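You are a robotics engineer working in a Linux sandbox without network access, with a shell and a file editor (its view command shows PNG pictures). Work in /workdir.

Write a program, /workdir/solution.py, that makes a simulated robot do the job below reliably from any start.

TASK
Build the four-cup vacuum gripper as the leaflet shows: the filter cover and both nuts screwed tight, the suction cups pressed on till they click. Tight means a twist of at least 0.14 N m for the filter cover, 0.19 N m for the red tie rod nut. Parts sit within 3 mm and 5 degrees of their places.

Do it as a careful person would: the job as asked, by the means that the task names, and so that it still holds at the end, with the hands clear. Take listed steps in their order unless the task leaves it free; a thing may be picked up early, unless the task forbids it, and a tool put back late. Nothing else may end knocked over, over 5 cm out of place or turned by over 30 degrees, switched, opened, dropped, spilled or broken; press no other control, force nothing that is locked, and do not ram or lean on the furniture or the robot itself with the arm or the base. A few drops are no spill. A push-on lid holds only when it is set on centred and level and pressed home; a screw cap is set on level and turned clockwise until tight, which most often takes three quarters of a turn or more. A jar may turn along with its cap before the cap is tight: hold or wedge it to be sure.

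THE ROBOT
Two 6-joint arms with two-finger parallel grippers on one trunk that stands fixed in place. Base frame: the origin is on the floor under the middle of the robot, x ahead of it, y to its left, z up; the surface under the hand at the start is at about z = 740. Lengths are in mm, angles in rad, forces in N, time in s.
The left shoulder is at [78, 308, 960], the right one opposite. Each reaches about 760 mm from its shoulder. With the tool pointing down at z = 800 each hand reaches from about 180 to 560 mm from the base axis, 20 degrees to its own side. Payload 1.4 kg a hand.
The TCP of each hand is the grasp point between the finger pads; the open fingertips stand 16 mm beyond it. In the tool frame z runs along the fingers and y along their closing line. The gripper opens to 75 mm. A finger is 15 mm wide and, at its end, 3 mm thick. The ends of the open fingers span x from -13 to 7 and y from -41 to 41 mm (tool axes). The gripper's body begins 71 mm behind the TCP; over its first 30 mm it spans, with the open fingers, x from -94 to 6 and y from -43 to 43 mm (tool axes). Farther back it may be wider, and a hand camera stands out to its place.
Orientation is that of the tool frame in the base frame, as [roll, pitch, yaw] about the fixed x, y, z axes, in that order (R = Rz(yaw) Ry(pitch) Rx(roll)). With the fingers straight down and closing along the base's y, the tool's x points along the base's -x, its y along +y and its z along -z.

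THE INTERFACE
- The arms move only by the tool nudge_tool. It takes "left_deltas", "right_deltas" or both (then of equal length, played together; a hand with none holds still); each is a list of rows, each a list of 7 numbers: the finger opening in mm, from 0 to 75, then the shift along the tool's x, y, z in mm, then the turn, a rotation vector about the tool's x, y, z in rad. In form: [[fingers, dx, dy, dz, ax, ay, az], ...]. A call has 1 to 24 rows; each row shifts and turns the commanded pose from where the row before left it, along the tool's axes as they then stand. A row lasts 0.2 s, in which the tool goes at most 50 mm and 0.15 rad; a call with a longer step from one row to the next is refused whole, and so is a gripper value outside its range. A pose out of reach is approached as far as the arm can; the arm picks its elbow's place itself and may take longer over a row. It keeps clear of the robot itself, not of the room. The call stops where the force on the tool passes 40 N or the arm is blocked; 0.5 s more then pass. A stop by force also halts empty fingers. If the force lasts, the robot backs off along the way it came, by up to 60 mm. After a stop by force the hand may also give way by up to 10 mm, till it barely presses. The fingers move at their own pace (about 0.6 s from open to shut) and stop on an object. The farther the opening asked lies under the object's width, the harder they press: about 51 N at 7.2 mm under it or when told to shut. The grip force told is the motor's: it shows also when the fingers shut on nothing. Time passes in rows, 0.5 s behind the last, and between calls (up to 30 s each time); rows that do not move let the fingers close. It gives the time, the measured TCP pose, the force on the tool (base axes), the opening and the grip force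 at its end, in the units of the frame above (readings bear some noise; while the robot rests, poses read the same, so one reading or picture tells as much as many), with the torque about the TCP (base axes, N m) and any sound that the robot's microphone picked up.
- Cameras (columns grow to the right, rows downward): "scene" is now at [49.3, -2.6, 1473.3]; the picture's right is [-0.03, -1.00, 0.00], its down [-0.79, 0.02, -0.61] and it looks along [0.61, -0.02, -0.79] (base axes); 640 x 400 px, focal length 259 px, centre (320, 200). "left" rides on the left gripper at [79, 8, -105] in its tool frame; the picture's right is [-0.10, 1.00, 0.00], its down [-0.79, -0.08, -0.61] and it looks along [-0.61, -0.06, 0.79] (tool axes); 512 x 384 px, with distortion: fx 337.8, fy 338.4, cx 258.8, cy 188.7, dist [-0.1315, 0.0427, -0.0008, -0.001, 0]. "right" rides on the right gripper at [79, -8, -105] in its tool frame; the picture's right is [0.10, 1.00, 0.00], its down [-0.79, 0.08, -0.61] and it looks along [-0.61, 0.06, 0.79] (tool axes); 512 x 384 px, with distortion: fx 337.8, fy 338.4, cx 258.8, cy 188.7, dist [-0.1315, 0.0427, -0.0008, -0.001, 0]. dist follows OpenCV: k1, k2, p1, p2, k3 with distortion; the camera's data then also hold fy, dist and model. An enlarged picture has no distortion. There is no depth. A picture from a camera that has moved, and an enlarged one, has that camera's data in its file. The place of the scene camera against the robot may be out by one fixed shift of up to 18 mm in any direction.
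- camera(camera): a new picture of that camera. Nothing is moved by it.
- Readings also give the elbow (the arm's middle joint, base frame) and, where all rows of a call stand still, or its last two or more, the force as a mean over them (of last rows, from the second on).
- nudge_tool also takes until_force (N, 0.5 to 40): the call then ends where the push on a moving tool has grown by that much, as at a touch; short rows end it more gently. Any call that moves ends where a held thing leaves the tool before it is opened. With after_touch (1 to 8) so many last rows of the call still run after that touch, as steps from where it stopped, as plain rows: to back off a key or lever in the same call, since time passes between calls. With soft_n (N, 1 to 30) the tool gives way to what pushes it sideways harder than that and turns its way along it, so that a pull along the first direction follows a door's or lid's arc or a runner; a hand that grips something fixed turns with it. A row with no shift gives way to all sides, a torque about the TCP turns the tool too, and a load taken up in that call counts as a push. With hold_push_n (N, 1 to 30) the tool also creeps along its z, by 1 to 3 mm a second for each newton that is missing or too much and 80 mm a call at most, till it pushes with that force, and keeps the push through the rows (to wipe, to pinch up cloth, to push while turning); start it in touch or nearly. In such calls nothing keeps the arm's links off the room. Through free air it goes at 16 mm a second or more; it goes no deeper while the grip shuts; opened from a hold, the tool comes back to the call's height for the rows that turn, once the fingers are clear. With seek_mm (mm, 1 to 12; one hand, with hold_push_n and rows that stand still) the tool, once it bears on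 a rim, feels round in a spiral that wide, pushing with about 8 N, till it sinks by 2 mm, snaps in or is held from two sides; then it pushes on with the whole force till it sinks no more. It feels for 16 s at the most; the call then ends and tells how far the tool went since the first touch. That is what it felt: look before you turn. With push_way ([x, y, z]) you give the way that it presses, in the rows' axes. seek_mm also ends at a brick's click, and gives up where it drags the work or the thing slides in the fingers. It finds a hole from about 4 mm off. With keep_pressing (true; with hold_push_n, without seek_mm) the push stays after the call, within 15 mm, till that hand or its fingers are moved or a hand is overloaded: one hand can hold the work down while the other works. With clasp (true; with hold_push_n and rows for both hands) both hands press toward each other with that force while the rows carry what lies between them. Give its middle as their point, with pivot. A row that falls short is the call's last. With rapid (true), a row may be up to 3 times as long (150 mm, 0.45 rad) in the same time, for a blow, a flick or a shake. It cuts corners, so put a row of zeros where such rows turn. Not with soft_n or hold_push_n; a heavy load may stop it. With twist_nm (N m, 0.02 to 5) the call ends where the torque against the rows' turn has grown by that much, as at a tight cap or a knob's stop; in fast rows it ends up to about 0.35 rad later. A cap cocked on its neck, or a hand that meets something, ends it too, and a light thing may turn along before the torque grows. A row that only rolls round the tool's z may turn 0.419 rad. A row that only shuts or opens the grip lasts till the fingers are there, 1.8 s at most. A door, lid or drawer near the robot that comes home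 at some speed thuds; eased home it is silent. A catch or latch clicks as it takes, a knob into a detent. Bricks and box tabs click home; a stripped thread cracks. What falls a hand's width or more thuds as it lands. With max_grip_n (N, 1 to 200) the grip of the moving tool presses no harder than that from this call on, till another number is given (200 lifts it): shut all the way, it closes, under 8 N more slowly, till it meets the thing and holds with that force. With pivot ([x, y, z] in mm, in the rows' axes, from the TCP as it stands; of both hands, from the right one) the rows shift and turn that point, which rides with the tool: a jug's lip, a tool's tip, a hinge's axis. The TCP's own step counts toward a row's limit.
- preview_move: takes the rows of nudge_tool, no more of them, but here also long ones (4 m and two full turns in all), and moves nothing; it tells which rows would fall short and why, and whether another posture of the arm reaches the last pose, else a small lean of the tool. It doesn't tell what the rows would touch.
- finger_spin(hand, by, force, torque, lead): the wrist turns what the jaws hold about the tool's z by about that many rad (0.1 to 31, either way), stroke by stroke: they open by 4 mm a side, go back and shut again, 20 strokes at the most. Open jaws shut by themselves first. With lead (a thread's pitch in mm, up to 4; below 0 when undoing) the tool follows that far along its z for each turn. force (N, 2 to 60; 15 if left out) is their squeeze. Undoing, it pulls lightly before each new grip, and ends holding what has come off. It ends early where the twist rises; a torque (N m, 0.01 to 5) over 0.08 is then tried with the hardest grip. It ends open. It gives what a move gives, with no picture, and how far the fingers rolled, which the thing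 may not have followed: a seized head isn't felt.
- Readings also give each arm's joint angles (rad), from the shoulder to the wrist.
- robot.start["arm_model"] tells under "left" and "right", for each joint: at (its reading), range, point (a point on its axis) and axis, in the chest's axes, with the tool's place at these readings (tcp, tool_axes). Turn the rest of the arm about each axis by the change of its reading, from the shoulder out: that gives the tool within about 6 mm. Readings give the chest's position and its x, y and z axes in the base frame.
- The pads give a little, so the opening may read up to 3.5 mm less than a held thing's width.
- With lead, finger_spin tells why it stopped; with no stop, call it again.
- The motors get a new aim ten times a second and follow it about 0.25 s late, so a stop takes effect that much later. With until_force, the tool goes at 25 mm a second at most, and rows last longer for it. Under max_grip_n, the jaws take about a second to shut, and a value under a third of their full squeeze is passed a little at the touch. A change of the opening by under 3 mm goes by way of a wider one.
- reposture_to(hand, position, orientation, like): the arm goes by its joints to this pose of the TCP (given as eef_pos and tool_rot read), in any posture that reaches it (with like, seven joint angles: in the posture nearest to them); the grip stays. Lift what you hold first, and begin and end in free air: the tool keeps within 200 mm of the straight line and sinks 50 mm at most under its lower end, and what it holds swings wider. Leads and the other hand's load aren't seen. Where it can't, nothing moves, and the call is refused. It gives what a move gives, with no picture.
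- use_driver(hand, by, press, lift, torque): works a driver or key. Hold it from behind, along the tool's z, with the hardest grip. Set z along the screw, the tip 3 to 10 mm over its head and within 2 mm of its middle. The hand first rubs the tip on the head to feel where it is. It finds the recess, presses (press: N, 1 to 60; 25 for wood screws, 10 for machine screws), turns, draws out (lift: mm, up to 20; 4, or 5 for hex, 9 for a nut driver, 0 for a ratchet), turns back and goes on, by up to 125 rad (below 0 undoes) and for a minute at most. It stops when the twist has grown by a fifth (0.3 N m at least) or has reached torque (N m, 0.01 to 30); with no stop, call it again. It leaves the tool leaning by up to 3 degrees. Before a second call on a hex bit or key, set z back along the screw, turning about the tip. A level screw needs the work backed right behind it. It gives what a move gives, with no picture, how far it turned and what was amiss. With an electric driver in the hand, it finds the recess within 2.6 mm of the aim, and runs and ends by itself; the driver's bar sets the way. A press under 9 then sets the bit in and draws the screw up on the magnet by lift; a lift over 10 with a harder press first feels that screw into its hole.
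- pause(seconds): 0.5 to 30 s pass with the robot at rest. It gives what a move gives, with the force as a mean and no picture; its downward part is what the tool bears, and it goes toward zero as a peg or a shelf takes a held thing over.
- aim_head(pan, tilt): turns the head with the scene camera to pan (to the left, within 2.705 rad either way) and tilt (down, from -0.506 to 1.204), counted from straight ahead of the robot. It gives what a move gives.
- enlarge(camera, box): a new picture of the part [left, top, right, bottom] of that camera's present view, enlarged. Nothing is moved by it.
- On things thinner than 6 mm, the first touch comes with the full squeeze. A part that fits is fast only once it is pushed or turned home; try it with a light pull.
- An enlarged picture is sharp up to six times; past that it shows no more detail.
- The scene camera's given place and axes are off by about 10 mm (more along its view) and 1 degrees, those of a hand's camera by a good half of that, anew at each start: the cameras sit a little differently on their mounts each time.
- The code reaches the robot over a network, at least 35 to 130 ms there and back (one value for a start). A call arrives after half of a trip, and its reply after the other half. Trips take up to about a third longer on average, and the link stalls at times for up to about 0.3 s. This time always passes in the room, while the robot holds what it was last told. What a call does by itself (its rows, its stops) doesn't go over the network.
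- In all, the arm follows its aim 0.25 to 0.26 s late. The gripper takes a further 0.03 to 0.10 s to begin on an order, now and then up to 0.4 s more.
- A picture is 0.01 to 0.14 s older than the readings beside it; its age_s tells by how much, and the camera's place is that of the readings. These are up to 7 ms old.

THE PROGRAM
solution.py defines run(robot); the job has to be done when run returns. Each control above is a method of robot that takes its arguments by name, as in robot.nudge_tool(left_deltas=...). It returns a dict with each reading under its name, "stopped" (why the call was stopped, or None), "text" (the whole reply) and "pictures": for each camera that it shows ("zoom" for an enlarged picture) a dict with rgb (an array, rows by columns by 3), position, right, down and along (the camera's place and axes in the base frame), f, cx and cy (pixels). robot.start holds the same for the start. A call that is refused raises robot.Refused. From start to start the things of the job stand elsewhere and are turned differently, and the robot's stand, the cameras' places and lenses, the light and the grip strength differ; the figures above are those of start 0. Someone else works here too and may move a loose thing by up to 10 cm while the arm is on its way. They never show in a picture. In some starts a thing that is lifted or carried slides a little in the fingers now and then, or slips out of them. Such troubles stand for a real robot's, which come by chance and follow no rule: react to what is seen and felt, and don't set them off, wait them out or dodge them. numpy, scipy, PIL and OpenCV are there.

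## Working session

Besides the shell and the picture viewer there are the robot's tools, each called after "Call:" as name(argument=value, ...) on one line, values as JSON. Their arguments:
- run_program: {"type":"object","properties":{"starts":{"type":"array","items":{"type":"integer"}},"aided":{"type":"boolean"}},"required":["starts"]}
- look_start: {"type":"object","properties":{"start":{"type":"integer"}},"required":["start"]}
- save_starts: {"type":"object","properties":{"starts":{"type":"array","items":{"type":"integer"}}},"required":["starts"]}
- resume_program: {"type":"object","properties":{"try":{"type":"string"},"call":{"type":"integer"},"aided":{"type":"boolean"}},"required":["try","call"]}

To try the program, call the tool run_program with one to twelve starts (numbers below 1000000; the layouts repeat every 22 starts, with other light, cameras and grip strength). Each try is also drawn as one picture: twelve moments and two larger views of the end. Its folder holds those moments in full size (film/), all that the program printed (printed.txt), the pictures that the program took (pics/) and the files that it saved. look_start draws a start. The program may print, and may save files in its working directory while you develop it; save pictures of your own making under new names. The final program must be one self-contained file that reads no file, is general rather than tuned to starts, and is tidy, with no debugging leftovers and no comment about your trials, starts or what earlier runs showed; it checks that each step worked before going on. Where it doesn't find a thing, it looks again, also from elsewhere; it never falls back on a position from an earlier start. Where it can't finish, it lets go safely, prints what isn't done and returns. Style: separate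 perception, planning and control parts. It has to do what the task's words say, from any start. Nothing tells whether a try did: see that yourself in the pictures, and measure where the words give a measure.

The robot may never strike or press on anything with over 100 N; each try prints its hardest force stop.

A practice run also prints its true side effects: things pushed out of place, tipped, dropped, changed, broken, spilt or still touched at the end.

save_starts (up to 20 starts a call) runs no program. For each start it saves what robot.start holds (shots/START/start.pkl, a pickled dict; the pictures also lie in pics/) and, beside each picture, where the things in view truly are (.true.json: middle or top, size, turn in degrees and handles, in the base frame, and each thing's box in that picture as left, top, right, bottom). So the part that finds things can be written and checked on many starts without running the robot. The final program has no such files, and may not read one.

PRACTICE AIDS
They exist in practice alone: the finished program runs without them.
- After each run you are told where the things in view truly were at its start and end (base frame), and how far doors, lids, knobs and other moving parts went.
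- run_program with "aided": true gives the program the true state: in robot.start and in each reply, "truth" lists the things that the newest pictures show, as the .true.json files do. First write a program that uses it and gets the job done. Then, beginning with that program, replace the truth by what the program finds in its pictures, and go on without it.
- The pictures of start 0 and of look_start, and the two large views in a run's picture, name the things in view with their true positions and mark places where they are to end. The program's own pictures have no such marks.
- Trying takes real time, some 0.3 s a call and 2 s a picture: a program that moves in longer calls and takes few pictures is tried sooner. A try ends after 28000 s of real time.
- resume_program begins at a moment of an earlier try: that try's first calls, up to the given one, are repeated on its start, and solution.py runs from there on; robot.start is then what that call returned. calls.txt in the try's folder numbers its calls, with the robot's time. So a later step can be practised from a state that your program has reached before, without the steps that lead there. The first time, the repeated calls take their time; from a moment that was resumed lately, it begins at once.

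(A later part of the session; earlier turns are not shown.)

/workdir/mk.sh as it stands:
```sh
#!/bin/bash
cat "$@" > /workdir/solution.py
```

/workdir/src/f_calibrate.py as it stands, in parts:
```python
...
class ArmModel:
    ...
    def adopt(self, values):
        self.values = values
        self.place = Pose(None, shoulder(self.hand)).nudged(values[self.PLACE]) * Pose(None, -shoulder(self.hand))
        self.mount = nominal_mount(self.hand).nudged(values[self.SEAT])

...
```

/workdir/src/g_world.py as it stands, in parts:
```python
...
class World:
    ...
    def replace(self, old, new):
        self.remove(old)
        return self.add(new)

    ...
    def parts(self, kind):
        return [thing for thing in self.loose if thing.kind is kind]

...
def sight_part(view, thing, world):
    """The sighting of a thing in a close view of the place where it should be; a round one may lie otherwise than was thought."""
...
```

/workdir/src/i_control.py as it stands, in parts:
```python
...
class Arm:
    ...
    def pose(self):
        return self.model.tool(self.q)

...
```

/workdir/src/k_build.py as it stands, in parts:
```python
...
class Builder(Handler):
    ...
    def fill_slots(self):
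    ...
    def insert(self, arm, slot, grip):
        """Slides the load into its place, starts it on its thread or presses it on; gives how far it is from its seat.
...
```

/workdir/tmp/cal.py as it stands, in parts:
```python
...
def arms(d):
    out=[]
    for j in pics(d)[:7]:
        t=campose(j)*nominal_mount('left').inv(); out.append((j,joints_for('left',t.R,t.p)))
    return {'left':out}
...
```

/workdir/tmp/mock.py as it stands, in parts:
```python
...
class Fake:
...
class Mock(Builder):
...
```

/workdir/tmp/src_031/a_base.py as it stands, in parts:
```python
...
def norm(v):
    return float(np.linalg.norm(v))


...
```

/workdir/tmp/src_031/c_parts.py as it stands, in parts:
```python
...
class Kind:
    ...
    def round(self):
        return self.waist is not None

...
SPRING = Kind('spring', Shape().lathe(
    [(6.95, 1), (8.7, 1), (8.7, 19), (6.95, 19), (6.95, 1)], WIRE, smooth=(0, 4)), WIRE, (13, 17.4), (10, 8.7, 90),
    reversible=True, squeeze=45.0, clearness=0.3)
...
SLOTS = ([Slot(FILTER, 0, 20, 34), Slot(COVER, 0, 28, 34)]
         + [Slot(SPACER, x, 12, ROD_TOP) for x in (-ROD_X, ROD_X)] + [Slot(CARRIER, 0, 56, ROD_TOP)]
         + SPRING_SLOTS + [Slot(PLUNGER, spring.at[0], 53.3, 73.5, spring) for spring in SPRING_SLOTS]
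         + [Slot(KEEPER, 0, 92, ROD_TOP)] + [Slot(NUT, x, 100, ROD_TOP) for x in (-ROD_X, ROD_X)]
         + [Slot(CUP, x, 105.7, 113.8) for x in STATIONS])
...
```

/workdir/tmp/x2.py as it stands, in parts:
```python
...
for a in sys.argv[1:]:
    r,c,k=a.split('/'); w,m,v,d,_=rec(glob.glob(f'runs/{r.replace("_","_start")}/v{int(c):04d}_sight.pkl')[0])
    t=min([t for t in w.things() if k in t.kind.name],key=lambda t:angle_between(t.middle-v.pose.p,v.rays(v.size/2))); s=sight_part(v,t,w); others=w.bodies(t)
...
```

```bash
cd /workdir && (./py tmp/mock.py 21 0 1 2 3 4 5 6 7 8 9 > tmp/o0 & ./py tmp/mock.py 10 11 12 13 14 15 16 17 18 19 20 > tmp/o1; wait); sleep 20; cat tmp/o0 tmp/o1 | cut -c1-260
```

```text
21 left 0 sim 997 cpu 20 legs 28 maxcost 6.2 | SITE [309.56 469.74 740.  ] 124 ['filter element']
0 left 0 sim 945 cpu 22 legs 27 maxcost 2.4 | SITE [306.62  16.8  740.  ] 90 ['filter cover', 'spring']
1 left 0 sim 1041 cpu 26 legs 29 maxcost 4.1 | SITE [387.45 124.44 740.  ] 80 ['spacer', 'spacer']
2 left 0 sim 982 cpu 25 legs 29 maxcost 2.2 | SITE [352.93  33.26 740.  ] 60 ['filter cover']
3 left 0 sim 915 cpu 21 legs 26 maxcost 2.2 | SITE [379.    54.08 740.  ] 70 ['nut']
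4 left 0 sim 1022 cpu 27 legs 30 maxcost 5.4 | SITE [385.72  15.74 740.  ] 80 ['suction cup', 'spacer', 'spring']
5 left 0 sim 918 cpu 20 legs 25 maxcost 1.8 | SITE [411.12  51.98 740.  ] 90 []
6 left 0 sim 906 cpu 21 legs 25 maxcost 3.1 | SITE [437.04 203.44 740.  ] 80 []
7 left 0 sim 956 cpu 25 legs 27 maxcost 2.2 | SITE [347.37 128.16 740.  ] 80 []
8 left 0 sim 1034 cpu 28 legs 29 maxcost 3.6 | SITE [320.44  54.78 740.  ] 80 ['suction cup', 'suction cup']
9 left 0 sim 1035 cpu 29 legs 30 maxcost 3.5 | SITE [359.04  64.6  740.  ] 70 ['filter cover', 'nut']
10 left 0 sim 885 cpu 18 legs 24 maxcost 1.0 | SITE [395.35 183.88 740.  ] 100 []
11 left 0 sim 939 cpu 22 legs 27 maxcost 2.6 | SITE [321.85 114.2  740.  ] 80 ['suction cup']
12 left 0 sim 1031 cpu 26 legs 29 maxcost 2.3 | SITE [362.42 126.03 740.  ] 70 []
13 left 0 sim 997 cpu 25 legs 28 maxcost 3.8 | SITE [315.15  75.79 740.  ] 70 ['spacer']
14 left 0 sim 960 cpu 24 legs 27 maxcost 3.2 | SITE [379.61 -91.88 740.  ] 120 ['suction cup']
15 left 0 sim 1125 cpu 29 legs 32 maxcost 3.8 | SITE [396.69  89.46 740.  ] 60 ['suction cup', 'filter cover', 'spacer']
16 left 0 sim 1075 cpu 28 legs 30 maxcost 3.5 | SITE [397.74 154.71 740.  ] 90 []
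17 left 0 sim 912 cpu 20 legs 25 maxcost 2.5 | SITE [384.75 -31.68 740.  ] 110 ['spacer']
18 left 0 sim 961 cpu 22 legs 26 maxcost 2.5 | SITE [353.95  94.01 740.  ] 80 ['filter cover']
19 left 0 sim 958 cpu 26 legs 28 maxcost 2.4 | SITE [440.12 197.6  740.  ] 100 []
20 left 0 sim 1063 cpu 28 legs 31 maxcost 4.2 | SITE [426.92 158.28 740.  ] 90 []
```

```bash
cd /workdir && cat > tmp/x.py <<'E'
import sys; sys.path.insert(0,'/workdir')
from tmp.mock import *
import tmp.mock as M
for a in sys.argv[1:]:
    r,c=a.split('/'); w,m,v,d,_=rec(glob.glob(f'runs/{r.replace("_","_start")}/v{int(c):04d}_sight.pkl')[0])
    t=min(w.parts(SPRING),key=lambda t:norm(t.middle-v.pose.p)); s=sight_part(v,t,w); t=w.replace(t,s.thing)
    LOG.clear(); rb=Fake(0.75); b=Mock(rb); b.world=w; b.arms['left'].model.adopt(m.values); b.arms['left'].model.sightings=[0]; b.to_do=[s for s in SLOTS if s not in w.filled][:1]; t0=time.time()
    try: b.fill_slots()
    except Impasse: pass
    print(a,round(time.time()-t0),*LOG,sep='\n   ')
E
./py tmp/x.py 031_87/782 031_109/752 031_109/833 031_109/655 | cut -c1-200
```

```text
031_87/782
   2
   PLAN spring [763.9  339.72 748.15] l d5 l51 s-40 o30 > l d30 l-36 s-36 o34 3.9 stop
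   PLAN spring [-195.  680.  750.] l d30 l0 s0 o34 > l d75 l0 s0 o34 0.0 final
031_109/752
   5
   HINDRANCE ('plunger', array([576.09, 341.09, 770.25]))
   PLAN plunger [576.09 341.09 770.25] l d0 l18 s18 o37 > l d30 l18 s18 o37 1.6 final
   PLAN spring [746.3  368.55 748.35] l d5 l54 s-32 o34 > l d-165 l-24 s-24 o34 3.2 stop
   PLAN spring [-190.  645.  750.] l d75 l0 s0 o34 > l d-15 l0 s0 o34 0.1 final
031_109/833
   2
   PLAN spring [743.45 367.39 748.31] l d-8 l54 s-35 o34 > l d15 l-30 s-30 o34 3.3 stop
   PLAN spring [-140.  680.  750.] l d15 l0 s0 o34 > l d-15 l0 s0 o34 0.0 finalTraceback (most recent call last):
  File "/workdir/tmp/x.py", line 8, in <module>
    try: b.fill_slots()
         ~~~~~~~~~~~~^^
  File "/workdir/src/k_build.py", line 33, in fill_slots
    self.persist(lambda: self.place(self.to_do[0]))
    ~~~~~~~~~~~~^^^^^^^^^^^^^^^^^^^^^^^^^^^^^^^^^^^
  File "/workdir/src/k_build.py", line 47, in persist
    return step()
  File "/workdir/src/k_build.py", line 33, in <lambda>
    self.persist(lambda: self.place(self.to_do[0]))
                         ~~~~~~~~~~^^^^^^^^^^^^^^^
  File "/workdir/src/k_build.py", line 100, in place
    arm, grip = self.fetch(world.parts(kind), lambda planner: planner.seating_goals(world.seat(slot), slot.depth))
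                ~~~~~~~~~~^^^^^^^^^^^^^^^^^^^^^^^^^^^^^^^^^^^^^^^^^^^^^^^^^^^^^^^^^^^^^^^^^^^^^^^^^^^^^^^^^^^^^^^^
  File "/workdir/src/j_job.py", line 212, in fetch
    things = self.pull_closer(nearest, *drag)
  File "/workdir/src/j_job.py", line 256, in pull_closer
    self.survey()
    ~~~~~~~~~~~^^
  File "/workdir/tmp/mock.py", line 29, in survey
    for arm in s.arms.values(): s.park(arm)
                                ~~~~~~^^^^^
  File "/workdir/src/j_job.py", line 44, in park
    self.travel(arm, arm.parking)
    ~~~~~~~~~~~^^^^^^^^^^^^^^^^^^
  File "/workdir/src/j_job.py", line 33, in travel
    legs = self.planner().route(arm.hand, arm.q, q, max(arm.opening, arm.width), load)
                                                                     ^^^^^^^^^
  File "/workdir/tmp/mock.py", line 25, in <lambda>
    Arm.width=property(lambda a: a.opening if a.opening>0 else a.fake)
                                                               ^^^^^^
AttributeError: 'Arm' object has no attribute 'fake'
```

```bash
cd /workdir && ./mk.sh src/*.py exp/hooks.py && rm -rf tmp/src_032 && cp -r src tmp/src_032 && python3 -m py_compile solution.py && wc -l solution.py
```

```text
2978 solution.py
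```

Call:
run_program(starts=[131,153,82,44,69,49,50,51,52,55,56,61], aided=true)

```text
start 131: the program ran to its end; ended at 2431 s after 1416 calls; force stops 0; side effects: none; picture: runs/032_start131/film.png
truly, at the start (base frame, mm): gripper flange middle [247.0, 421.0, 796.0], turned -52.0 degrees; filter element middle [317.0, 483.0, 753.0], turned -99.0 degrees; spacer tube middle [-2.0, 736.0, 770.0], turned -80.0 degrees; carrier bar middle [319.0, 656.0, 758.0], turned -43.0 degrees; keeper bar middle [252.0, 633.0, 751.0], turned -40.0 degrees; coil spring middle [410.0, 127.0, 758.0], turned 15.0 degrees; cup plunger middle [433.0, 177.0, 778.0], turned -111.0 degrees; coil spring middle [410.0, 484.0, 750.0], turned 139.0 degrees; cup plunger middle [523.0, 407.0, 770.0], turned 135.0 degrees; coil spring middle [505.0, 20.0, 749.0], turned -131.0 degrees; cup plunger middle [576.0, 360.0, 770.0], turned -165.0 degrees; coil spring middle [778.0, 360.0, 750.0], turned -124.0 degrees; cup plunger middle [409.0, 413.0, 770.0], turned -117.0 degrees; filter cover middle [-77.0, 614.0, 760.0], turned 84.0 degrees; red tie rod nut middle [308.0, 270.0, 755.0], turned -23.0 degrees; red tie rod nut middle [233.0, 249.0, 755.0], turned 139.0 degrees
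truly, at the end (base frame, mm): gripper flange middle [259.0, 500.0, 796.0], turned 116.0 degrees; filter element middle [259.0, 500.0, 773.0], turned -96.0 degrees; spacer tube middle [224.0, 572.0, 774.0], turned -37.0 degrees; spacer tube middle [294.0, 427.0, 774.0], turned -19.0 degrees; carrier bar middle [259.0, 500.0, 814.0], turned 116.0 degrees; keeper bar middle [259.0, 499.0, 836.0], turned 116.0 degrees; coil spring middle [277.0, 464.0, 816.0], turned 88.0 degrees; cup plunger middle [241.0, 536.0, 823.0], turned 8.0 degrees; coil spring middle [241.0, 535.0, 816.0], turned 136.0 degrees; cup plunger middle [311.0, 392.0, 823.0], turned 133.0 degrees; coil spring middle [311.0, 392.0, 816.0], turned -169.0 degrees; cup plunger middle [206.0, 607.0, 823.0], turned 88.0 degrees; coil spring middle [206.0, 607.0, 816.0], turned -94.0 degrees; cup plunger middle [276.0, 463.0, 823.0], turned -60.0 degrees; filter cover middle [259.0, 500.0, 780.0], turned 133.0 degrees; red tie rod nut middle [294.0, 428.0, 855.0], turned 34.0 degrees
Setback: the spring is not where it was.
The vacuum gripper is built.

start 153: the program ran to its end; ended at 2551 s after 1538 calls; force stops 0; side effects: none; picture: runs/032_start153/film.png
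truly, at the start (base frame, mm): gripper flange middle [247.0, 421.0, 796.0], turned -52.0 degrees; filter element middle [317.0, 483.0, 753.0], turned -99.0 degrees; spacer tube middle [-2.0, 736.0, 770.0], turned -80.0 degrees; spacer tube middle [50.0, 660.0, 770.0], turned 57.0 degrees; carrier bar middle [319.0, 656.0, 758.0], turned -43.0 degrees; keeper bar middle [252.0, 633.0, 751.0], turned -40.0 degrees; coil spring middle [410.0, 127.0, 758.0], turned 15.0 degrees; cup plunger middle [433.0, 177.0, 778.0], turned -111.0 degrees; coil spring middle [410.0, 484.0, 750.0], turned 139.0 degrees; cup plunger middle [523.0, 407.0, 770.0], turned 135.0 degrees; coil spring middle [505.0, 20.0, 749.0], turned -131.0 degrees; cup plunger middle [576.0, 360.0, 770.0], turned -165.0 degrees; coil spring middle [778.0, 360.0, 750.0], turned -124.0 degrees; cup plunger middle [409.0, 413.0, 770.0], turned -117.0 degrees; filter cover middle [-77.0, 614.0, 760.0], turned 84.0 degrees; red tie rod nut middle [308.0, 270.0, 755.0], turned -23.0 degrees
truly, at the end (base frame, mm): gripper flange middle [324.0, 422.0, 796.0], turned -66.0 degrees; filter element middle [325.0, 422.0, 773.0], turned -93.0 degrees; spacer tube middle [357.0, 349.0, 774.0], turned -79.0 degrees; spacer tube middle [292.0, 495.0, 774.0], turned 73.0 degrees; carrier bar middle [324.0, 422.0, 814.0], turned 114.0 degrees; keeper bar middle [324.0, 421.0, 836.0], turned 114.0 degrees; coil spring middle [308.0, 458.0, 816.0], turned -45.0 degrees; cup plunger middle [276.0, 531.0, 823.0], turned -35.0 degrees; coil spring middle [340.0, 385.0, 816.0], turned -102.0 degrees; cup plunger middle [373.0, 312.0, 823.0], turned 89.0 degrees; coil spring middle [276.0, 531.0, 816.0], turned -15.0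 degrees; cup plunger middle [308.0, 459.0, 823.0], turned 59.0 degrees; coil spring middle [373.0, 312.0, 816.0], turned -159.0 degrees; cup plunger middle [341.0, 385.0, 823.0], turned -58.0 degrees; filter cover middle [324.0, 422.0, 780.0], turned 137.0 degrees; red tie rod nut middle [292.0, 495.0, 855.0], turned 156.0 degrees
Setback: the spring is not where it was.
The vacuum gripper is built.

start 82: the program ran to its end; ended at 2849 s after 1599 calls; force stops 0; side effects: none; picture: runs/032_start82/film.png
truly, at the start (base frame, mm): gripper flange middle [420.0, 76.0, 796.0], turned 90.0 degrees; filter element middle [564.0, 254.0, 761.0], turned -23.0 degrees; spacer tube middle [629.0, 31.0, 762.0], turned -87.0 degrees; spacer tube middle [338.0, 199.0, 762.0], turned -111.0 degrees; carrier bar middle [527.0, 519.0, 764.0], turned 126.0 degrees; keeper bar middle [481.0, 384.0, 752.0], turned -12.0 degrees; coil spring middle [532.0, -316.0, 758.0], turned 34.0 degrees; cup plunger middle [290.0, -406.0, 770.0], turned -105.0 degrees; coil spring middle [482.0, -116.0, 749.0], turned -5.0 degrees; cup plunger middle [586.0, -232.0, 778.0], turned -36.0 degrees; coil spring middle [512.0, -426.0, 750.0], turned -96.0 degrees; cup plunger middle [393.0, -96.0, 750.0], turned -2.0 degrees; coil spring middle [378.0, -56.0, 750.0], turned 56.0 degrees; cup plunger middle [316.0, -31.0, 749.0], turned 28.0 degrees; filter cover middle [552.0, 97.0, 752.0], turned -152.0 degrees; red tie rod nut middle [293.0, 142.0, 755.0], turned 178.0 degrees
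truly, at the end (base frame, mm): gripper flange middle [415.0, 153.0, 796.0], turned 79.0 degrees; filter element middle [415.0, 153.0, 773.0], turned 70.0 degrees; spacer tube middle [400.0, 74.0, 774.0], turned -137.0 degrees; spacer tube middle [430.0, 232.0, 774.0], turned 161.0 degrees; carrier bar middle [415.0, 153.0, 814.0], turned 80.0 degrees; keeper bar middle [415.0, 153.0, 836.0], turned -101.0 degrees; cup plunger middle [407.0, 114.0, 823.0], turned -90.0 degrees; coil spring middle [394.0, 35.0, 816.0], turned -131.0 degrees; cup plunger middle [393.0, 35.0, 823.0], turned -155.0 degrees; coil spring middle [422.0, 193.0, 816.0], turned 10.0 degrees; cup plunger middle [422.0, 192.0, 823.0], turned -36.0 degrees; filter cover middle [415.0, 153.0, 780.0], turned 4.0 degrees; red tie rod nut middle [430.0, 232.0, 855.0], turned 148.0 degrees; red tie rod nut middle [400.0, 75.0, 855.0], turned 169.0 degrees; suction cup middle [393.0, 35.0, 858.0], turned 28.0 degrees; suction cup middle [422.0, 192.0, 858.0], turned 173.0 degrees
The vacuum gripper is built.

start 44: the program ran to its end; ended at 2553 s after 1441 calls; force stops 0; side effects: none; picture: runs/032_start44/film.png
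truly, at the start (base frame, mm): gripper flange middle [449.0, -29.0, 796.0], turned -165.0 degrees; filter element middle [622.0, 58.0, 753.0], turned -39.0 degrees; spacer tube middle [571.0, 125.0, 762.0], turned 28.0 degrees; spacer tube middle [487.0, 123.0, 762.0], turned -123.0 degrees; carrier bar middle [525.0, 474.0, 763.0], turned -43.0 degrees; keeper bar middle [475.0, 332.0, 752.0], turned 176.0 degrees; coil spring middle [695.0, -357.0, 750.0], turned -87.0 degrees; cup plunger middle [433.0, -136.0, 770.0], turned -142.0 degrees; coil spring middle [389.0, 81.0, 750.0], turned -13.0 degrees; cup plunger middle [278.0, -405.0, 770.0], turned -85.0 degrees; coil spring middle [304.0, -65.0, 750.0], turned 106.0 degrees; cup plunger middle [297.0, -280.0, 770.0], turned 113.0 degrees; coil spring middle [338.0, -439.0, 758.0], turned 68.0 degrees; cup plunger middle [477.0, -484.0, 770.0], turned 157.0 degrees; filter cover middle [292.0, 153.0, 752.0], turned -176.0 degrees; red tie rod nut middle [290.0, -200.0, 755.0], turned -68.0 degrees
truly, at the end (base frame, mm): gripper flange middle [373.0, 49.0, 796.0], turned 81.0 degrees; filter element middle [373.0, 50.0, 773.0], turned 55.0 degrees; spacer tube middle [361.0, -30.0, 774.0], turned 25.0 degrees; spacer tube middle [386.0, 128.0, 774.0], turned -156.0 degrees; carrier bar middle [373.0, 50.0, 814.0], turned -100.0 degrees; keeper bar middle [373.0, 50.0, 836.0], turned 81.0 degrees; coil spring middle [354.0, -69.0, 816.0], turned 164.0 degrees; cup plunger middle [393.0, 168.0, 823.0], turned -56.0 degrees; coil spring middle [380.0, 89.0, 816.0], turned -135.0 degrees; coil spring middle [367.0, 10.0, 816.0], turned -64.0 degrees; filter cover middle [373.0, 49.0, 780.0], turned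 158.0 degrees; red tie rod nut middle [361.0, -29.0, 855.0], turned -9.0 degrees; red tie rod nut middle [386.0, 128.0, 855.0], turned -65.0 degrees; suction cup middle [366.0, 10.0, 858.0], turned 166.0 degrees; suction cup middle [380.0, 89.0, 858.0], turned 169.0 degrees; suction cup middle [353.0, -68.0, 858.0], turned -94.0 degrees
The vacuum gripper is built.

start 69: the program ran to its end; ended at 2684 s after 1575 calls; force stops 0; side effects: none; picture: runs/032_start69/film.png
truly, at the start (base frame, mm): gripper flange middle [547.0, 50.0, 796.0], turned -90.0 degrees; filter element middle [447.0, 548.0, 753.0], turned 22.0 degrees; spacer tube middle [696.0, 62.0, 762.0], turned -7.0 degrees; spacer tube middle [540.0, 561.0, 762.0], turned 101.0 degrees; carrier bar middle [500.0, 439.0, 766.0], turned -1.0 degrees; keeper bar middle [404.0, 266.0, 752.0], turned 66.0 degrees; coil spring middle [457.0, -88.0, 750.0], turned 137.0 degrees; cup plunger middle [629.0, 69.0, 770.0], turned -28.0 degrees; coil spring middle [298.0, -92.0, 750.0], turned 137.0 degrees; cup plunger middle [646.0, -50.0, 770.0], turned -52.0 degrees; coil spring middle [432.0, -178.0, 758.0], turned -169.0 degrees; cup plunger middle [413.0, -249.0, 778.0], turned 145.0 degrees; coil spring middle [364.0, -325.0, 758.0], turned -141.0 degrees; cup plunger middle [527.0, -384.0, 770.0], turned -2.0 degrees; filter cover middle [515.0, 189.0, 752.0], turned 41.0 degrees; red tie rod nut middle [373.0, -38.0, 755.0], turned 166.0 degrees
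truly, at the end (base frame, mm): gripper flange middle [370.0, -7.0, 796.0], turned -113.0 degrees; filter element middle [371.0, -7.0, 773.0], turned -65.0 degrees; spacer tube middle [339.0, -80.0, 774.0], turned -86.0 degrees; spacer tube middle [402.0, 66.0, 774.0], turned 69.0 degrees; carrier bar middle [371.0, -7.0, 814.0], turned -113.0 degrees; keeper bar middle [370.0, -6.0, 836.0], turned 67.0 degrees; cup plunger middle [418.0, 103.0, 823.0], turned -102.0 degrees; cup plunger middle [322.0, -117.0, 823.0], turned -167.0 degrees; cup plunger middle [386.0, 30.0, 823.0], turned -20.0 degrees; coil spring middle [323.0, -116.0, 816.0], turned 139.0 degrees; filter cover middle [370.0, -7.0, 780.0], turned -1.0 degrees; red tie rod nut middle [402.0, 67.0, 855.0], turned 140.0 degrees; red tie rod nut middle [339.0, -80.0, 855.0], turned -85.0 degrees; suction cup middle [354.0, -43.0, 858.0], turned -25.0 degrees; suction cup middle [418.0, 103.0, 858.0], turned 28.0 degrees; suction cup middle [322.0, -117.0, 858.0], turned -107.0 degrees
Setback: the spring does not go into its place.
Setback: the flange is not where it was.
The vacuum gripper is built.

start 49: the program ran to its end; ended at 799 s after 554 calls; force stops 0; side effects: none; picture: runs/032_start49/film.png
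truly, at the start (base frame, mm): gripper flange middle [432.0, -20.0, 796.0], turned -89.0 degrees; filter element middle [293.0, 40.0, 753.0], turned -61.0 degrees; spacer tube middle [568.0, 65.0, 762.0], turned -19.0 degrees; spacer tube middle [267.0, -33.0, 762.0], turned 58.0 degrees; carrier bar middle [442.0, 370.0, 766.0], turned -5.0 degrees; keeper bar middle [351.0, 262.0, 752.0], turned -176.0 degrees; coil spring middle [499.0, -557.0, 750.0], turned 86.0 degrees; cup plunger middle [440.0, -349.0, 778.0], turned -173.0 degrees; coil spring middle [656.0, -362.0, 750.0], turned -56.0 degrees; cup plunger middle [361.0, -456.0, 778.0], turned 18.0 degrees; coil spring middle [530.0, -410.0, 758.0], turned -141.0 degrees; cup plunger middle [591.0, -122.0, 770.0], turned 58.0 degrees; coil spring middle [224.0, -428.0, 750.0], turned 102.0 degrees; cup plunger middle [632.0, -495.0, 770.0], turned 18.0 degrees; filter cover middle [326.0, 96.0, 752.0], turned 53.0 degrees; red tie rod nut middle [275.0, -291.0, 763.0], turned 76.0 degrees
truly, at the end (base frame, mm): gripper flange middle [400.0, 41.0, 796.0], turned -100.0 degrees; filter element middle [400.0, 42.0, 773.0], turned -58.0 degrees; spacer tube middle [385.0, -37.0, 774.0], turned -19.0 degrees; spacer tube middle [414.0, 120.0, 774.0], turned 28.0 degrees; carrier bar middle [437.0, 327.0, 762.0], turned -7.0 degrees; keeper bar middle [351.0, 262.0, 752.0], turned -176.0 degrees; coil spring middle [499.0, -557.0, 750.0], turned 86.0 degrees; cup plunger middle [440.0, -349.0, 778.0], turned -173.0 degrees; coil spring middle [656.0, -362.0, 750.0], turned -56.0 degrees; cup plunger middle [361.0, -456.0, 778.0], turned 18.0 degrees; coil spring middle [530.0, -410.0, 758.0], turned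 -141.0 degrees; cup plunger middle [591.0, -122.0, 770.0], turned 58.0 degrees; coil spring middle [224.0, -428.0, 750.0], turned 102.0 degrees; cup plunger middle [632.0, -495.0, 770.0], turned 18.0 degrees; filter cover middle [400.0, 41.0, 780.0], turned -152.0 degrees; red tie rod nut middle [275.0, -291.0, 763.0], turned 76.0 degrees
Setback: the arm was stopped on its way: stopped in row 8 (left hand): the held thing left the tool; the commanded pose is now the measured one.
Setback: the carrier bar is not where it was.
Setback: the carrier bar is not where it was.
Setback: the carrier bar is not where it was.
Setback: the carrier bar is not where it was.
Setback: the carrier bar is not where it was.
Setback: the carrier bar is not where it was.
This step has failed too often.
Not done: carrier bar, spring, spring, spring, spring, plunger, plunger, plunger, plunger, keeper bar, nut, nut, suction cup, suction cup, suction cup, suction cup.

start 50: the program ran to its end; ended at 2440 s after 1411 calls; force stops 0; side effects: none; picture: runs/032_start50/film.png
truly, at the start (base frame, mm): gripper flange middle [454.0, 159.0, 796.0], turned -88.0 degrees; filter element middle [516.0, 493.0, 761.0], turned -154.0 degrees; spacer tube middle [447.0, 535.0, 770.0], turned -16.0 degrees; spacer tube middle [499.0, 570.0, 770.0], turned -92.0 degrees; carrier bar middle [457.0, 674.0, 758.0], turned -161.0 degrees; keeper bar middle [335.0, 419.0, 752.0], turned 85.0 degrees; coil spring middle [302.0, 228.0, 750.0], turned 27.0 degrees; cup plunger middle [303.0, 12.0, 770.0], turned -106.0 degrees; coil spring middle [529.0, -171.0, 758.0], turned 64.0 degrees; cup plunger middle [352.0, 161.0, 770.0], turned -45.0 degrees; cup plunger middle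 [384.0, -133.0, 778.0], turned -38.0 degrees; coil spring middle [650.0, -279.0, 750.0], turned -99.0 degrees; cup plunger middle [482.0, -361.0, 770.0], turned -35.0 degrees; filter cover middle [574.0, 218.0, 752.0], turned 31.0 degrees; red tie rod nut middle [428.0, -75.0, 763.0], turned 33.0 degrees; red tie rod nut middle [473.0, -7.0, 755.0], turned 94.0 degrees
truly, at the end (base frame, mm): gripper flange middle [420.0, 210.0, 796.0], turned 64.0 degrees; filter element middle [420.0, 210.0, 773.0], turned 70.0 degrees; spacer tube middle [455.0, 282.0, 774.0], turned -127.0 degrees; carrier bar middle [420.0, 211.0, 814.0], turned -116.0 degrees; keeper bar middle [420.0, 211.0, 836.0], turned 64.0 degrees; coil spring middle [402.0, 174.0, 816.0], turned 22.0 degrees; cup plunger middle [402.0, 175.0, 823.0], turned -95.0 degrees; coil spring middle [438.0, 247.0, 816.0], turned -8.0 degrees; cup plunger middle [472.0, 318.0, 823.0], turned -169.0 degrees; cup plunger middle [437.0, 247.0, 823.0], turned 93.0 degrees; coil spring middle [368.0, 102.0, 816.0], turned -15.0 degrees; filter cover middle [420.0, 210.0, 780.0], turned -60.0 degrees; red tie rod nut middle [455.0, 282.0, 855.0], turned -2.0 degrees; red tie rod nut middle [385.0, 139.0, 855.0], turned 28.0 degrees; suction cup middle [368.0, 103.0, 858.0], turned -77.0 degrees; suction cup middle [472.0, 318.0, 858.0], turned 29.0 degrees
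The vacuum gripper is built.

start 51: the program did not end by itself; ended at 189 s after 115 calls; force stops 0; side effects: none; picture: runs/032_start51/film.png
truly, at the start (base frame, mm): gripper flange middle [446.0, 91.0, 796.0], turned 13.0 degrees; filter element middle [597.0, 315.0, 761.0], turned 75.0 degrees; spacer tube middle [431.0, 485.0, 762.0], turned -79.0 degrees; spacer tube middle [598.0, 266.0, 770.0], turned -98.0 degrees; carrier bar middle [545.0, 406.0, 766.0], turned -178.0 degrees; keeper bar middle [485.0, 358.0, 752.0], turned 1.0 degrees; coil spring middle [338.0, -58.0, 750.0], turned 94.0 degrees; cup plunger middle [396.0, -126.0, 770.0], turned 75.0 degrees; coil spring middle [576.0, -420.0, 750.0], turned 40.0 degrees; cup plunger middle [421.0, -322.0, 778.0], turned -52.0 degrees; coil spring middle [365.0, -306.0, 758.0], turned -166.0 degrees; cup plunger middle [479.0, -95.0, 770.0], turned 10.0 degrees; coil spring middle [339.0, -97.0, 750.0], turned -173.0 degrees; cup plunger middle [595.0, -42.0, 770.0], turned 90.0 degrees; filter cover middle [550.0, -20.0, 752.0], turned 174.0 degrees; red tie rod nut middle [442.0, -45.0, 755.0], turned -142.0 degrees
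truly, at the end (base frame, mm): gripper flange middle [446.0, 91.0, 796.0], turned 13.0 degrees; filter element middle [597.0, 315.0, 761.0], turned 75.0 degrees; spacer tube middle [431.0, 485.0, 762.0], turned -79.0 degrees; spacer tube middle [598.0, 266.0, 770.0], turned -98.0 degrees; carrier bar middle [545.0, 406.0, 766.0], turned -178.0 degrees; keeper bar middle [485.0, 358.0, 752.0], turned 1.0 degrees; coil spring middle [338.0, -58.0, 750.0], turned 94.0 degrees; cup plunger middle [396.0, -126.0, 770.0], turned 75.0 degrees; coil spring middle [576.0, -420.0, 750.0], turned 40.0 degrees; cup plunger middle [421.0, -322.0, 778.0], turned -52.0 degrees; coil spring middle [365.0, -306.0, 758.0], turned -166.0 degrees; cup plunger middle [479.0, -95.0, 770.0], turned 10.0 degrees; coil spring middle [339.0, -97.0, 750.0], turned -173.0 degrees; cup plunger middle [595.0, -42.0, 770.0], turned 90.0 degrees; filter cover middle [550.0, -20.0, 752.0], turned 174.0 degrees; red tie rod nut middle [442.0, -45.0, 755.0], turned -142.0 degrees

start 52: the program ran to its end; ended at 2815 s after 1577 calls; force stops 0; side effects: none; picture: runs/032_start52/film.png
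truly, at the start (base frame, mm): gripper flange middle [479.0, 87.0, 796.0], turned -101.0 degrees; filter element middle [669.0, 332.0, 753.0], turned -24.0 degrees; spacer tube middle [638.0, 277.0, 762.0], turned 133.0 degrees; spacer tube middle [405.0, 237.0, 762.0], turned 16.0 degrees; carrier bar middle [387.0, 536.0, 765.0], turned 164.0 degrees; keeper bar middle [620.0, 393.0, 750.0], turned 2.0 degrees; coil spring middle [585.0, 216.0, 750.0], turned -173.0 degrees; coil spring middle [644.0, 25.0, 750.0], turned 135.0 degrees; cup plunger middle [366.0, -44.0, 770.0], turned -178.0 degrees; coil spring middle [563.0, -191.0, 758.0], turned 64.0 degrees; cup plunger middle [517.0, -94.0, 778.0], turned 136.0 degrees; coil spring middle [283.0, -173.0, 749.0], turned -86.0 degrees; cup plunger middle [517.0, -392.0, 770.0], turned -168.0 degrees; filter cover middle [519.0, 330.0, 760.0], turned -90.0 degrees; red tie rod nut middle [394.0, -399.0, 755.0], turned 163.0 degrees; red tie rod nut middle [466.0, -415.0, 755.0], turned -3.0 degrees
truly, at the end (base frame, mm): gripper flange middle [320.0, 37.0, 796.0], turned -107.0 degrees; filter element middle [320.0, 38.0, 773.0], turned -120.0 degrees; spacer tube middle [298.0, -39.0, 774.0], turned -46.0 degrees; carrier bar middle [320.0, 37.0, 814.0], turned 73.0 degrees; keeper bar middle [320.0, 37.0, 836.0], turned -107.0 degrees; coil spring middle [331.0, 76.0, 816.0], turned -138.0 degrees; filter cover middle [320.0, 37.0, 780.0], turned -22.0 degrees; red tie rod nut middle [343.0, 114.0, 855.0], turned -24.0 degrees; red tie rod nut middle [297.0, -39.0, 855.0], turned 86.0 degrees; suction cup middle [331.0, 75.0, 858.0], turned 157.0 degrees; suction cup middle [285.0, -78.0, 858.0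], turned 153.0 degrees; suction cup middle [354.0, 152.0, 858.0], turned -38.0 degrees; suction cup middle [308.0, -1.0, 858.0], turned 138.0 degrees; parts board middle [447.0, 407.0, 751.0], turned -90.0 degrees
Setback: the spring is not where it was.
Setback: the arm was stopped on its way: stopped in row 22 (right hand): the held thing left the tool; the commanded pose is now the measured one.
The vacuum gripper is built.

start 55: the program did not end by itself; ended at 2294 s after 1385 calls; force stops 0; side effects: none; picture: runs/032_start55/film.png
truly, at the start (base frame, mm): gripper flange middle [569.0, 106.0, 796.0], turned 56.0 degrees; filter element middle [437.0, 59.0, 753.0], turned -145.0 degrees; spacer tube middle [485.0, -34.0, 762.0], turned -28.0 degrees; spacer tube middle [626.0, 279.0, 762.0], turned -26.0 degrees; carrier bar middle [405.0, 495.0, 764.0], turned 156.0 degrees; keeper bar middle [423.0, 362.0, 752.0], turned 1.0 degrees; coil spring middle [564.0, -158.0, 758.0], turned -98.0 degrees; cup plunger middle [476.0, -426.0, 770.0], turned -49.0 degrees; coil spring middle [325.0, -410.0, 750.0], turned -65.0 degrees; cup plunger middle [384.0, -63.0, 770.0], turned 39.0 degrees; cup plunger middle [519.0, -413.0, 770.0], turned 7.0 degrees; coil spring middle [549.0, -248.0, 758.0], turned 89.0 degrees; filter cover middle [421.0, 138.0, 752.0], turned -88.0 degrees; red tie rod nut middle [510.0, -95.0, 755.0], turned 116.0 degrees; red tie rod nut middle [282.0, -58.0, 755.0], turned 157.0 degrees; suction cup middle [281.0, -155.0, 752.0], turned -4.0 degrees
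truly, at the end (base frame, mm): gripper flange middle [350.0, -4.0, 796.0], turned -82.0 degrees; filter element middle [350.0, -5.0, 773.0], turned -158.0 degrees; spacer tube middle [339.0, 76.0, 774.0], turned 25.0 degrees; spacer tube middle [361.0, -83.0, 774.0], turned -126.0 degrees; carrier bar middle [349.0, -4.0, 814.0], turned 98.0 degrees; keeper bar middle [349.0, -4.0, 836.0], turned -82.0 degrees; coil spring middle [333.0, 115.0, 816.0], turned -38.0 degrees; cup plunger middle [333.0, 114.0, 823.0], turned 93.0 degrees; cup plunger middle [366.0, -123.0, 823.0], turned -73.0 degrees; filter cover middle [350.0, -4.0, 780.0], turned -41.0 degrees; red tie rod nut middle [361.0, -83.0, 855.0], turned 68.0 degrees; red tie rod nut middle [339.0, 75.0, 855.0], turned -88.0 degrees; suction cup middle [344.0, 35.0, 858.0], turned -169.0 degrees; suction cup middle [367.0, 200.0, 752.0], turned 165.0 degrees; suction cup middle [354.0, -44.0, 858.0], turned 96.0 degrees; suction cup middle [441.0, 64.0, 752.0], turned -108.0 degrees
Setback: the suction cup is not where it was.

start 56: the program ran to its end; ended at 2506 s after 1463 calls; force stops 0; side effects: none; picture: runs/032_start56/film.png
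truly, at the start (base frame, mm): gripper flange middle [546.0, 160.0, 796.0], turned -49.0 degrees; filter element middle [661.0, 365.0, 753.0], turned -68.0 degrees; spacer tube middle [464.0, 369.0, 770.0], turned 109.0 degrees; spacer tube middle [531.0, 365.0, 770.0], turned 105.0 degrees; carrier bar middle [478.0, 632.0, 758.0], turned -146.0 degrees; keeper bar middle [500.0, 410.0, 752.0], turned 0.0 degrees; coil spring middle [435.0, -57.0, 750.0], turned 84.0 degrees; cup plunger middle [548.0, -399.0, 770.0], turned 129.0 degrees; coil spring middle [550.0, -293.0, 758.0], turned -76.0 degrees; cup plunger middle [427.0, -193.0, 778.0], turned 101.0 degrees; coil spring middle [442.0, -6.0, 750.0], turned -11.0 degrees; cup plunger middle [651.0, -14.0, 770.0], turned 3.0 degrees; coil spring middle [593.0, 21.0, 750.0], turned 116.0 degrees; cup plunger middle [405.0, -286.0, 778.0], turned 76.0 degrees; filter cover middle [592.0, 320.0, 760.0], turned -162.0 degrees; red tie rod nut middle [362.0, -181.0, 763.0], turned 85.0 degrees
truly, at the end (base frame, mm): gripper flange middle [360.0, 142.0, 796.0], turned -119.0 degrees; filter element middle [360.0, 142.0, 773.0], turned -93.0 degrees; spacer tube middle [398.0, 212.0, 774.0], turned -13.0 degrees; spacer tube middle [322.0, 72.0, 774.0], turned -151.0 degrees; carrier bar middle [360.0, 142.0, 814.0], turned 61.0 degrees; keeper bar middle [360.0, 142.0, 836.0], turned -119.0 degrees; cup plunger middle [302.0, 37.0, 823.0], turned -89.0 degrees; coil spring middle [303.0, 37.0, 816.0], turned -18.0 degrees; cup plunger middle [340.0, 107.0, 823.0], turned 103.0 degrees; filter cover middle [360.0, 142.0, 780.0], turned -47.0 degrees; red tie rod nut middle [399.0, 212.0, 855.0], turned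 -8.0 degrees; red tie rod nut middle [322.0, 72.0, 855.0], turned -158.0 degrees; suction cup middle [417.0, 247.0, 858.0], turned -38.0 degrees; suction cup middle [302.0, 37.0, 858.0], turned -63.0 degrees; suction cup middle [340.0, 107.0, 858.0], turned 82.0 degrees; suction cup middle [379.0, 177.0, 858.0], turned -5.0 degrees
The vacuum gripper is built.

start 61: the program ran to its end; ended at 2693 s after 1524 calls; force stops 0; side effects: none; picture: runs/032_start61/film.png
truly, at the start (base frame, mm): gripper flange middle [455.0, -57.0, 796.0], turned -150.0 degrees; filter element middle [343.0, 472.0, 753.0], turned 94.0 degrees; spacer tube middle [338.0, 89.0, 762.0], turned -96.0 degrees; spacer tube middle [252.0, 198.0, 770.0], turned -81.0 degrees; carrier bar middle [388.0, 343.0, 766.0], turned -8.0 degrees; keeper bar middle [406.0, 256.0, 752.0], turned -2.0 degrees; coil spring middle [657.0, -271.0, 750.0], turned 165.0 degrees; cup plunger middle [305.0, 7.0, 770.0], turned -99.0 degrees; coil spring middle [260.0, -2.0, 750.0], turned 120.0 degrees; cup plunger middle [296.0, -468.0, 770.0], turned -117.0 degrees; coil spring middle [290.0, -120.0, 750.0], turned -93.0 degrees; cup plunger middle [300.0, -220.0, 778.0], turned -1.0 degrees; coil spring middle [306.0, -347.0, 758.0], turned -8.0 degrees; cup plunger middle [293.0, -399.0, 778.0], turned -159.0 degrees; filter cover middle [429.0, 71.0, 752.0], turned 86.0 degrees; red tie rod nut middle [302.0, -161.0, 755.0], turned -87.0 degrees
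truly, at the end (base frame, mm): gripper flange middle [391.0, -31.0, 796.0], turned -78.0 degrees; spacer tube middle [374.0, 47.0, 774.0], turned 61.0 degrees; spacer tube middle [408.0, -110.0, 774.0], turned -151.0 degrees; carrier bar middle [391.0, -31.0, 814.0], turned -78.0 degrees; keeper bar middle [391.0, -32.0, 836.0], turned -78.0 degrees; cup plunger middle [399.0, -71.0, 823.0], turned -72.0 degrees; coil spring middle [416.0, -148.0, 816.0], turned -90.0 degrees; coil spring middle [399.0, -71.0, 816.0], turned -80.0 degrees; cup plunger middle [382.0, 8.0, 823.0], turned -63.0 degrees; filter cover middle [391.0, -31.0, 780.0], turned 124.0 degrees; red tie rod nut middle [407.0, -110.0, 855.0], turned -102.0 degrees; red tie rod nut middle [374.0, 47.0, 855.0], turned 171.0 degrees; suction cup middle [382.0, 8.0, 858.0], turned -19.0 degrees; suction cup middle [399.0, -71.0, 858.0], turned 6.0 degrees; suction cup middle [415.0, -149.0, 858.0], turned 108.0 degrees; suction cup middle [366.0, 86.0, 858.0], turned 174.0 degrees
Setback: the spacer has slipped out of the fingers.
Setback: the arm was stopped on its way: stopped in row 11 (right hand): the held thing left the tool; the commanded pose is now the measured one.
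Setback: the spring is not where it was.
Setback: the arm was stopped on its way: stopped in row 13 (right hand): the held thing left the tool; the commanded pose is now the measured one.
The vacuum gripper is built.
```

```bash
cd /workdir; for k in 51 55; do echo == $k; tail -c 600 runs/032_start$k/printed.txt; tail -4 runs/032_start$k/log.txt | cut -c1-200; tail -3 runs/032_start$k/calls.txt; tail -2 runs/032_start$k/moves.txt | cut -c1-200; ls -la --time-style=full-iso runs/032_start$k | tail -4; ls runs/032_start$k | grep -v "^v\|^state"; done; free -m; dmesg 2>/dev/null | tail -5
```

```text
== 51
[19 5s] SURVEY missing [] TRUE[1. 2. 0.] tilt0 yaw13.0
[58 101s] calibrated 10 [1.64 1.08 1.11 1.5  1.54 1.95 1.44 0.77 1.6  1.38]
[97 180s] calibrated 10 [0.99 1.07 1.76 2.54 1.15 1.05 1.26 1.88 1.5  2.79]
113 188.5 s enlarge
114 188.6 s enlarge
115 188.7 s enlarge
[98 185.8] nudge r 22  p [310.5, -453.2, 1149.1] F [0.8, 0.5, 0.5] T [0.03, 0.06, -0.04] w 75.1 0.0 
[99 186.9] aim_h r 0 {'pan': 0.0, 'tilt': 1.0} p [310.5, -453.2, 1149.1] F [0.4, -0.8, -0.1] T [-0.01, 0.01, -0.03] w 75.1 0.1 
-rw-r--r--   1 agent agent        0 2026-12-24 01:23:44.688221232 +0000 printed.txt
-rw-r--r--   1 agent agent   156269 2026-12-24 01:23:44.057297090 +0000 solution.py
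-rw-r--r--   1 agent agent   276048 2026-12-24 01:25:22.286651968 +0000 v0019_scan.jpg
-rw-r--r--   1 agent agent 16063584 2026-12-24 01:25:22.374651971 +0000 v0019_scan.pkl
calls.txt
film
film.png
log.txt
moves.txt
pics
printed.txt
solution.py
== 55
Setback: the suction cup is not where it was.
[1373 2273s] load 0.71 [ 0.06 -0.04 -0.16] [-0.1 -0.1  0. ] at [ 1.01  0.1  10.6 ] 30.5 
[1373 2273s] put down 0.0
[1381 2284s] sight suction cup 0.78 0.78 [0.52 0.02 0.21] [-0.2  0.1  0. ] 
[1381 2284s] PLAN suction cup [419.74  65.62 752.71] l dir60 lean0 sl0 op49 > l dir60 lean0 sl0 op49 0.0 final
1383 2293.3 s nudge_tool
1384 2294.4 s pause
1385 2294.4 s enlarge
[1383 2293.3] nudge l 17  p [440.1, 54.9, 812.6] F [-1.0, -0.1, -0.3] T [0.0, 0.01, -0.03] w 49.4 0.0 
[1384 2294.4] pause r 0 {'seconds': 0.5} p [309.1, -454.2, 1150.2] F [0.18, -0.08, -0.37] T [0.0, -0.02, 0.0] w 48.5 0.1 
-rw-r--r--   1 agent agent    82549 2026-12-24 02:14:25.456741039 +0000 v1373_load.jpg
-rw-r--r--   1 agent agent   607078 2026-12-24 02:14:25.459437438 +0000 v1373_load.pkl
-rw-r--r--   1 agent agent    79692 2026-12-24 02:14:39.101466245 +0000 v1381_sight.jpg
-rw-r--r--   1 agent agent   607091 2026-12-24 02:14:39.104561385 +0000 v1381_sight.pkl
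calls.txt
film
film.png
log.txt
moves.txt
pics
printed.txt
solution.py
               total        used        free      shared  buff/cache   available
Mem:            3984         410        2920          13         927        3574
Swap:              0           0           0
```

```bash
cd /workdir && awk '/before carrier/{f=1} f' runs/032_start49/log.txt | cut -c1-200 | head -40
```

```text
[413 663s] CHECKPOINT before carrier bar 0.0
[413 663s] PLAN carrier bar [440.13 368.   766.11] l dir-6 lean6 sl6 op49 > l dir-100 lean6 sl6 op49 0.3 final
[416 669s] sight carrier bar 0.8 0.75 [-0.31 -0.78  0.37] [-0.   0.2 -0.1] TRUE[ 2.1  2.8 -0.5] tilt0 yaw-5.0
[419 674s] at grip [-0.38 -0.19 -1.22] [ 0.1 -0.   0.1]
[423 678s] load 0.79 [-0.07  0.1   0.05] [-0.3 -0.1 -0. ] at [-0.21  0.1  11.43] 31.6 TRUE[ 2.7  3.  -1.3] tilt1 yaw-6.0
[424 681s] SETBACK the arm was stopped on its way: stopped in row 8 (left hand): the held thing left the tool; the commanded pose is now the measured one
[443 685s] SURVEY missing [] TRUE[ 3.9  2.8 -0. ] tilt0 yaw-100.0
[443 685s] PLAN carrier bar [440.24 334.56 766.01] l dir-7 lean-6 sl-6 op49 > l dir80 lean-6 sl-6 op49 0.6 final
[446 698s] sight carrier bar 0.27 0.13 [-15.85  -2.97  -0.16] [-0.   0.   0.4] TRUE[12.6 -4.6 -3.8] tilt102 yaw-7.0
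[446 698s] SETBACK the carrier bar is not where it was
[464 703s] SURVEY missing [] TRUE[ 3.9  2.8 -0. ] tilt0 yaw-100.0
[464 703s] PLAN carrier bar [442.91 334.25 766.  ] l dir-7 lean18 sl18 op49 > l dir-100 lean18 sl18 op49 1.5 final
[467 716s] sight carrier bar 0.25 0.09 [-13.07  -2.53  -0.84] [ 0.1  0.1 -0.7] TRUE[ 7.1 -4.7 -3.2] tilt102 yaw-7.0
[467 716s] SETBACK the carrier bar is not where it was
[485 721s] SURVEY missing [] TRUE[ 3.9  2.8 -0. ] tilt0 yaw-100.0
[485 721s] PLAN carrier bar [442.88 334.23 766.01] l dir-7 lean-6 sl-6 op49 > l dir-100 lean-6 sl-6 op49 2.2 final
[489 736s] sight carrier bar 0.26 0.08 [-16.47  -2.72   0.13] [ 0. -0.  0.] TRUE[10.6 -4.5 -4.1] tilt102 yaw-7.0
[489 736s] SETBACK the carrier bar is not where it was
[507 741s] SURVEY missing [] TRUE[ 3.9  2.8 -0. ] tilt0 yaw-100.0
[507 741s] PLAN carrier bar [442.85 334.24 766.01] l dir-7 lean-6 sl-6 op49 > l dir80 lean-6 sl-6 op49 3.0 final
[511 756s] sight carrier bar 0.25 0.04 [-6.69 -6.31 -0.1 ] [ 0.1 -0.  -1.5] TRUE[ 0.9 -0.9 -3.9] tilt102 yaw-7.0
[511 756s] SETBACK the carrier bar is not where it was
[529 760s] SURVEY missing [] TRUE[ 3.9  2.8 -0. ] tilt0 yaw-100.0
[529 760s] PLAN carrier bar [440.79 334.49 766.01] l dir-7 lean18 sl18 op49 > l dir-100 lean18 sl18 op49 3.1 final
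[532 774s] sight carrier bar 0.25 0.11 [-19.03  -2.26  -0.9 ] [-0.1  0.2 -0.1] TRUE[15.2 -5.3 -3.1] tilt102 yaw-7.0
[532 774s] SETBACK the carrier bar is not where it was
[550 779s] SURVEY missing [] TRUE[ 3.9  2.8 -0. ] tilt0 yaw-100.0
[550 779s] PLAN carrier bar [442.8  334.25 766.01] l dir-7 lean18 sl18 op49 > l dir-90 lean18 sl18 op49 4.1 stop
[553 795s] sight carrier bar 0.24 0.08 [-16.34  -2.35   0.06] [ 0.2 -0.1 -0.8] TRUE[10.6 -4.8 -4.1] tilt102 yaw-7.0
[553 795s] SETBACK the carrier bar is not where it was
```

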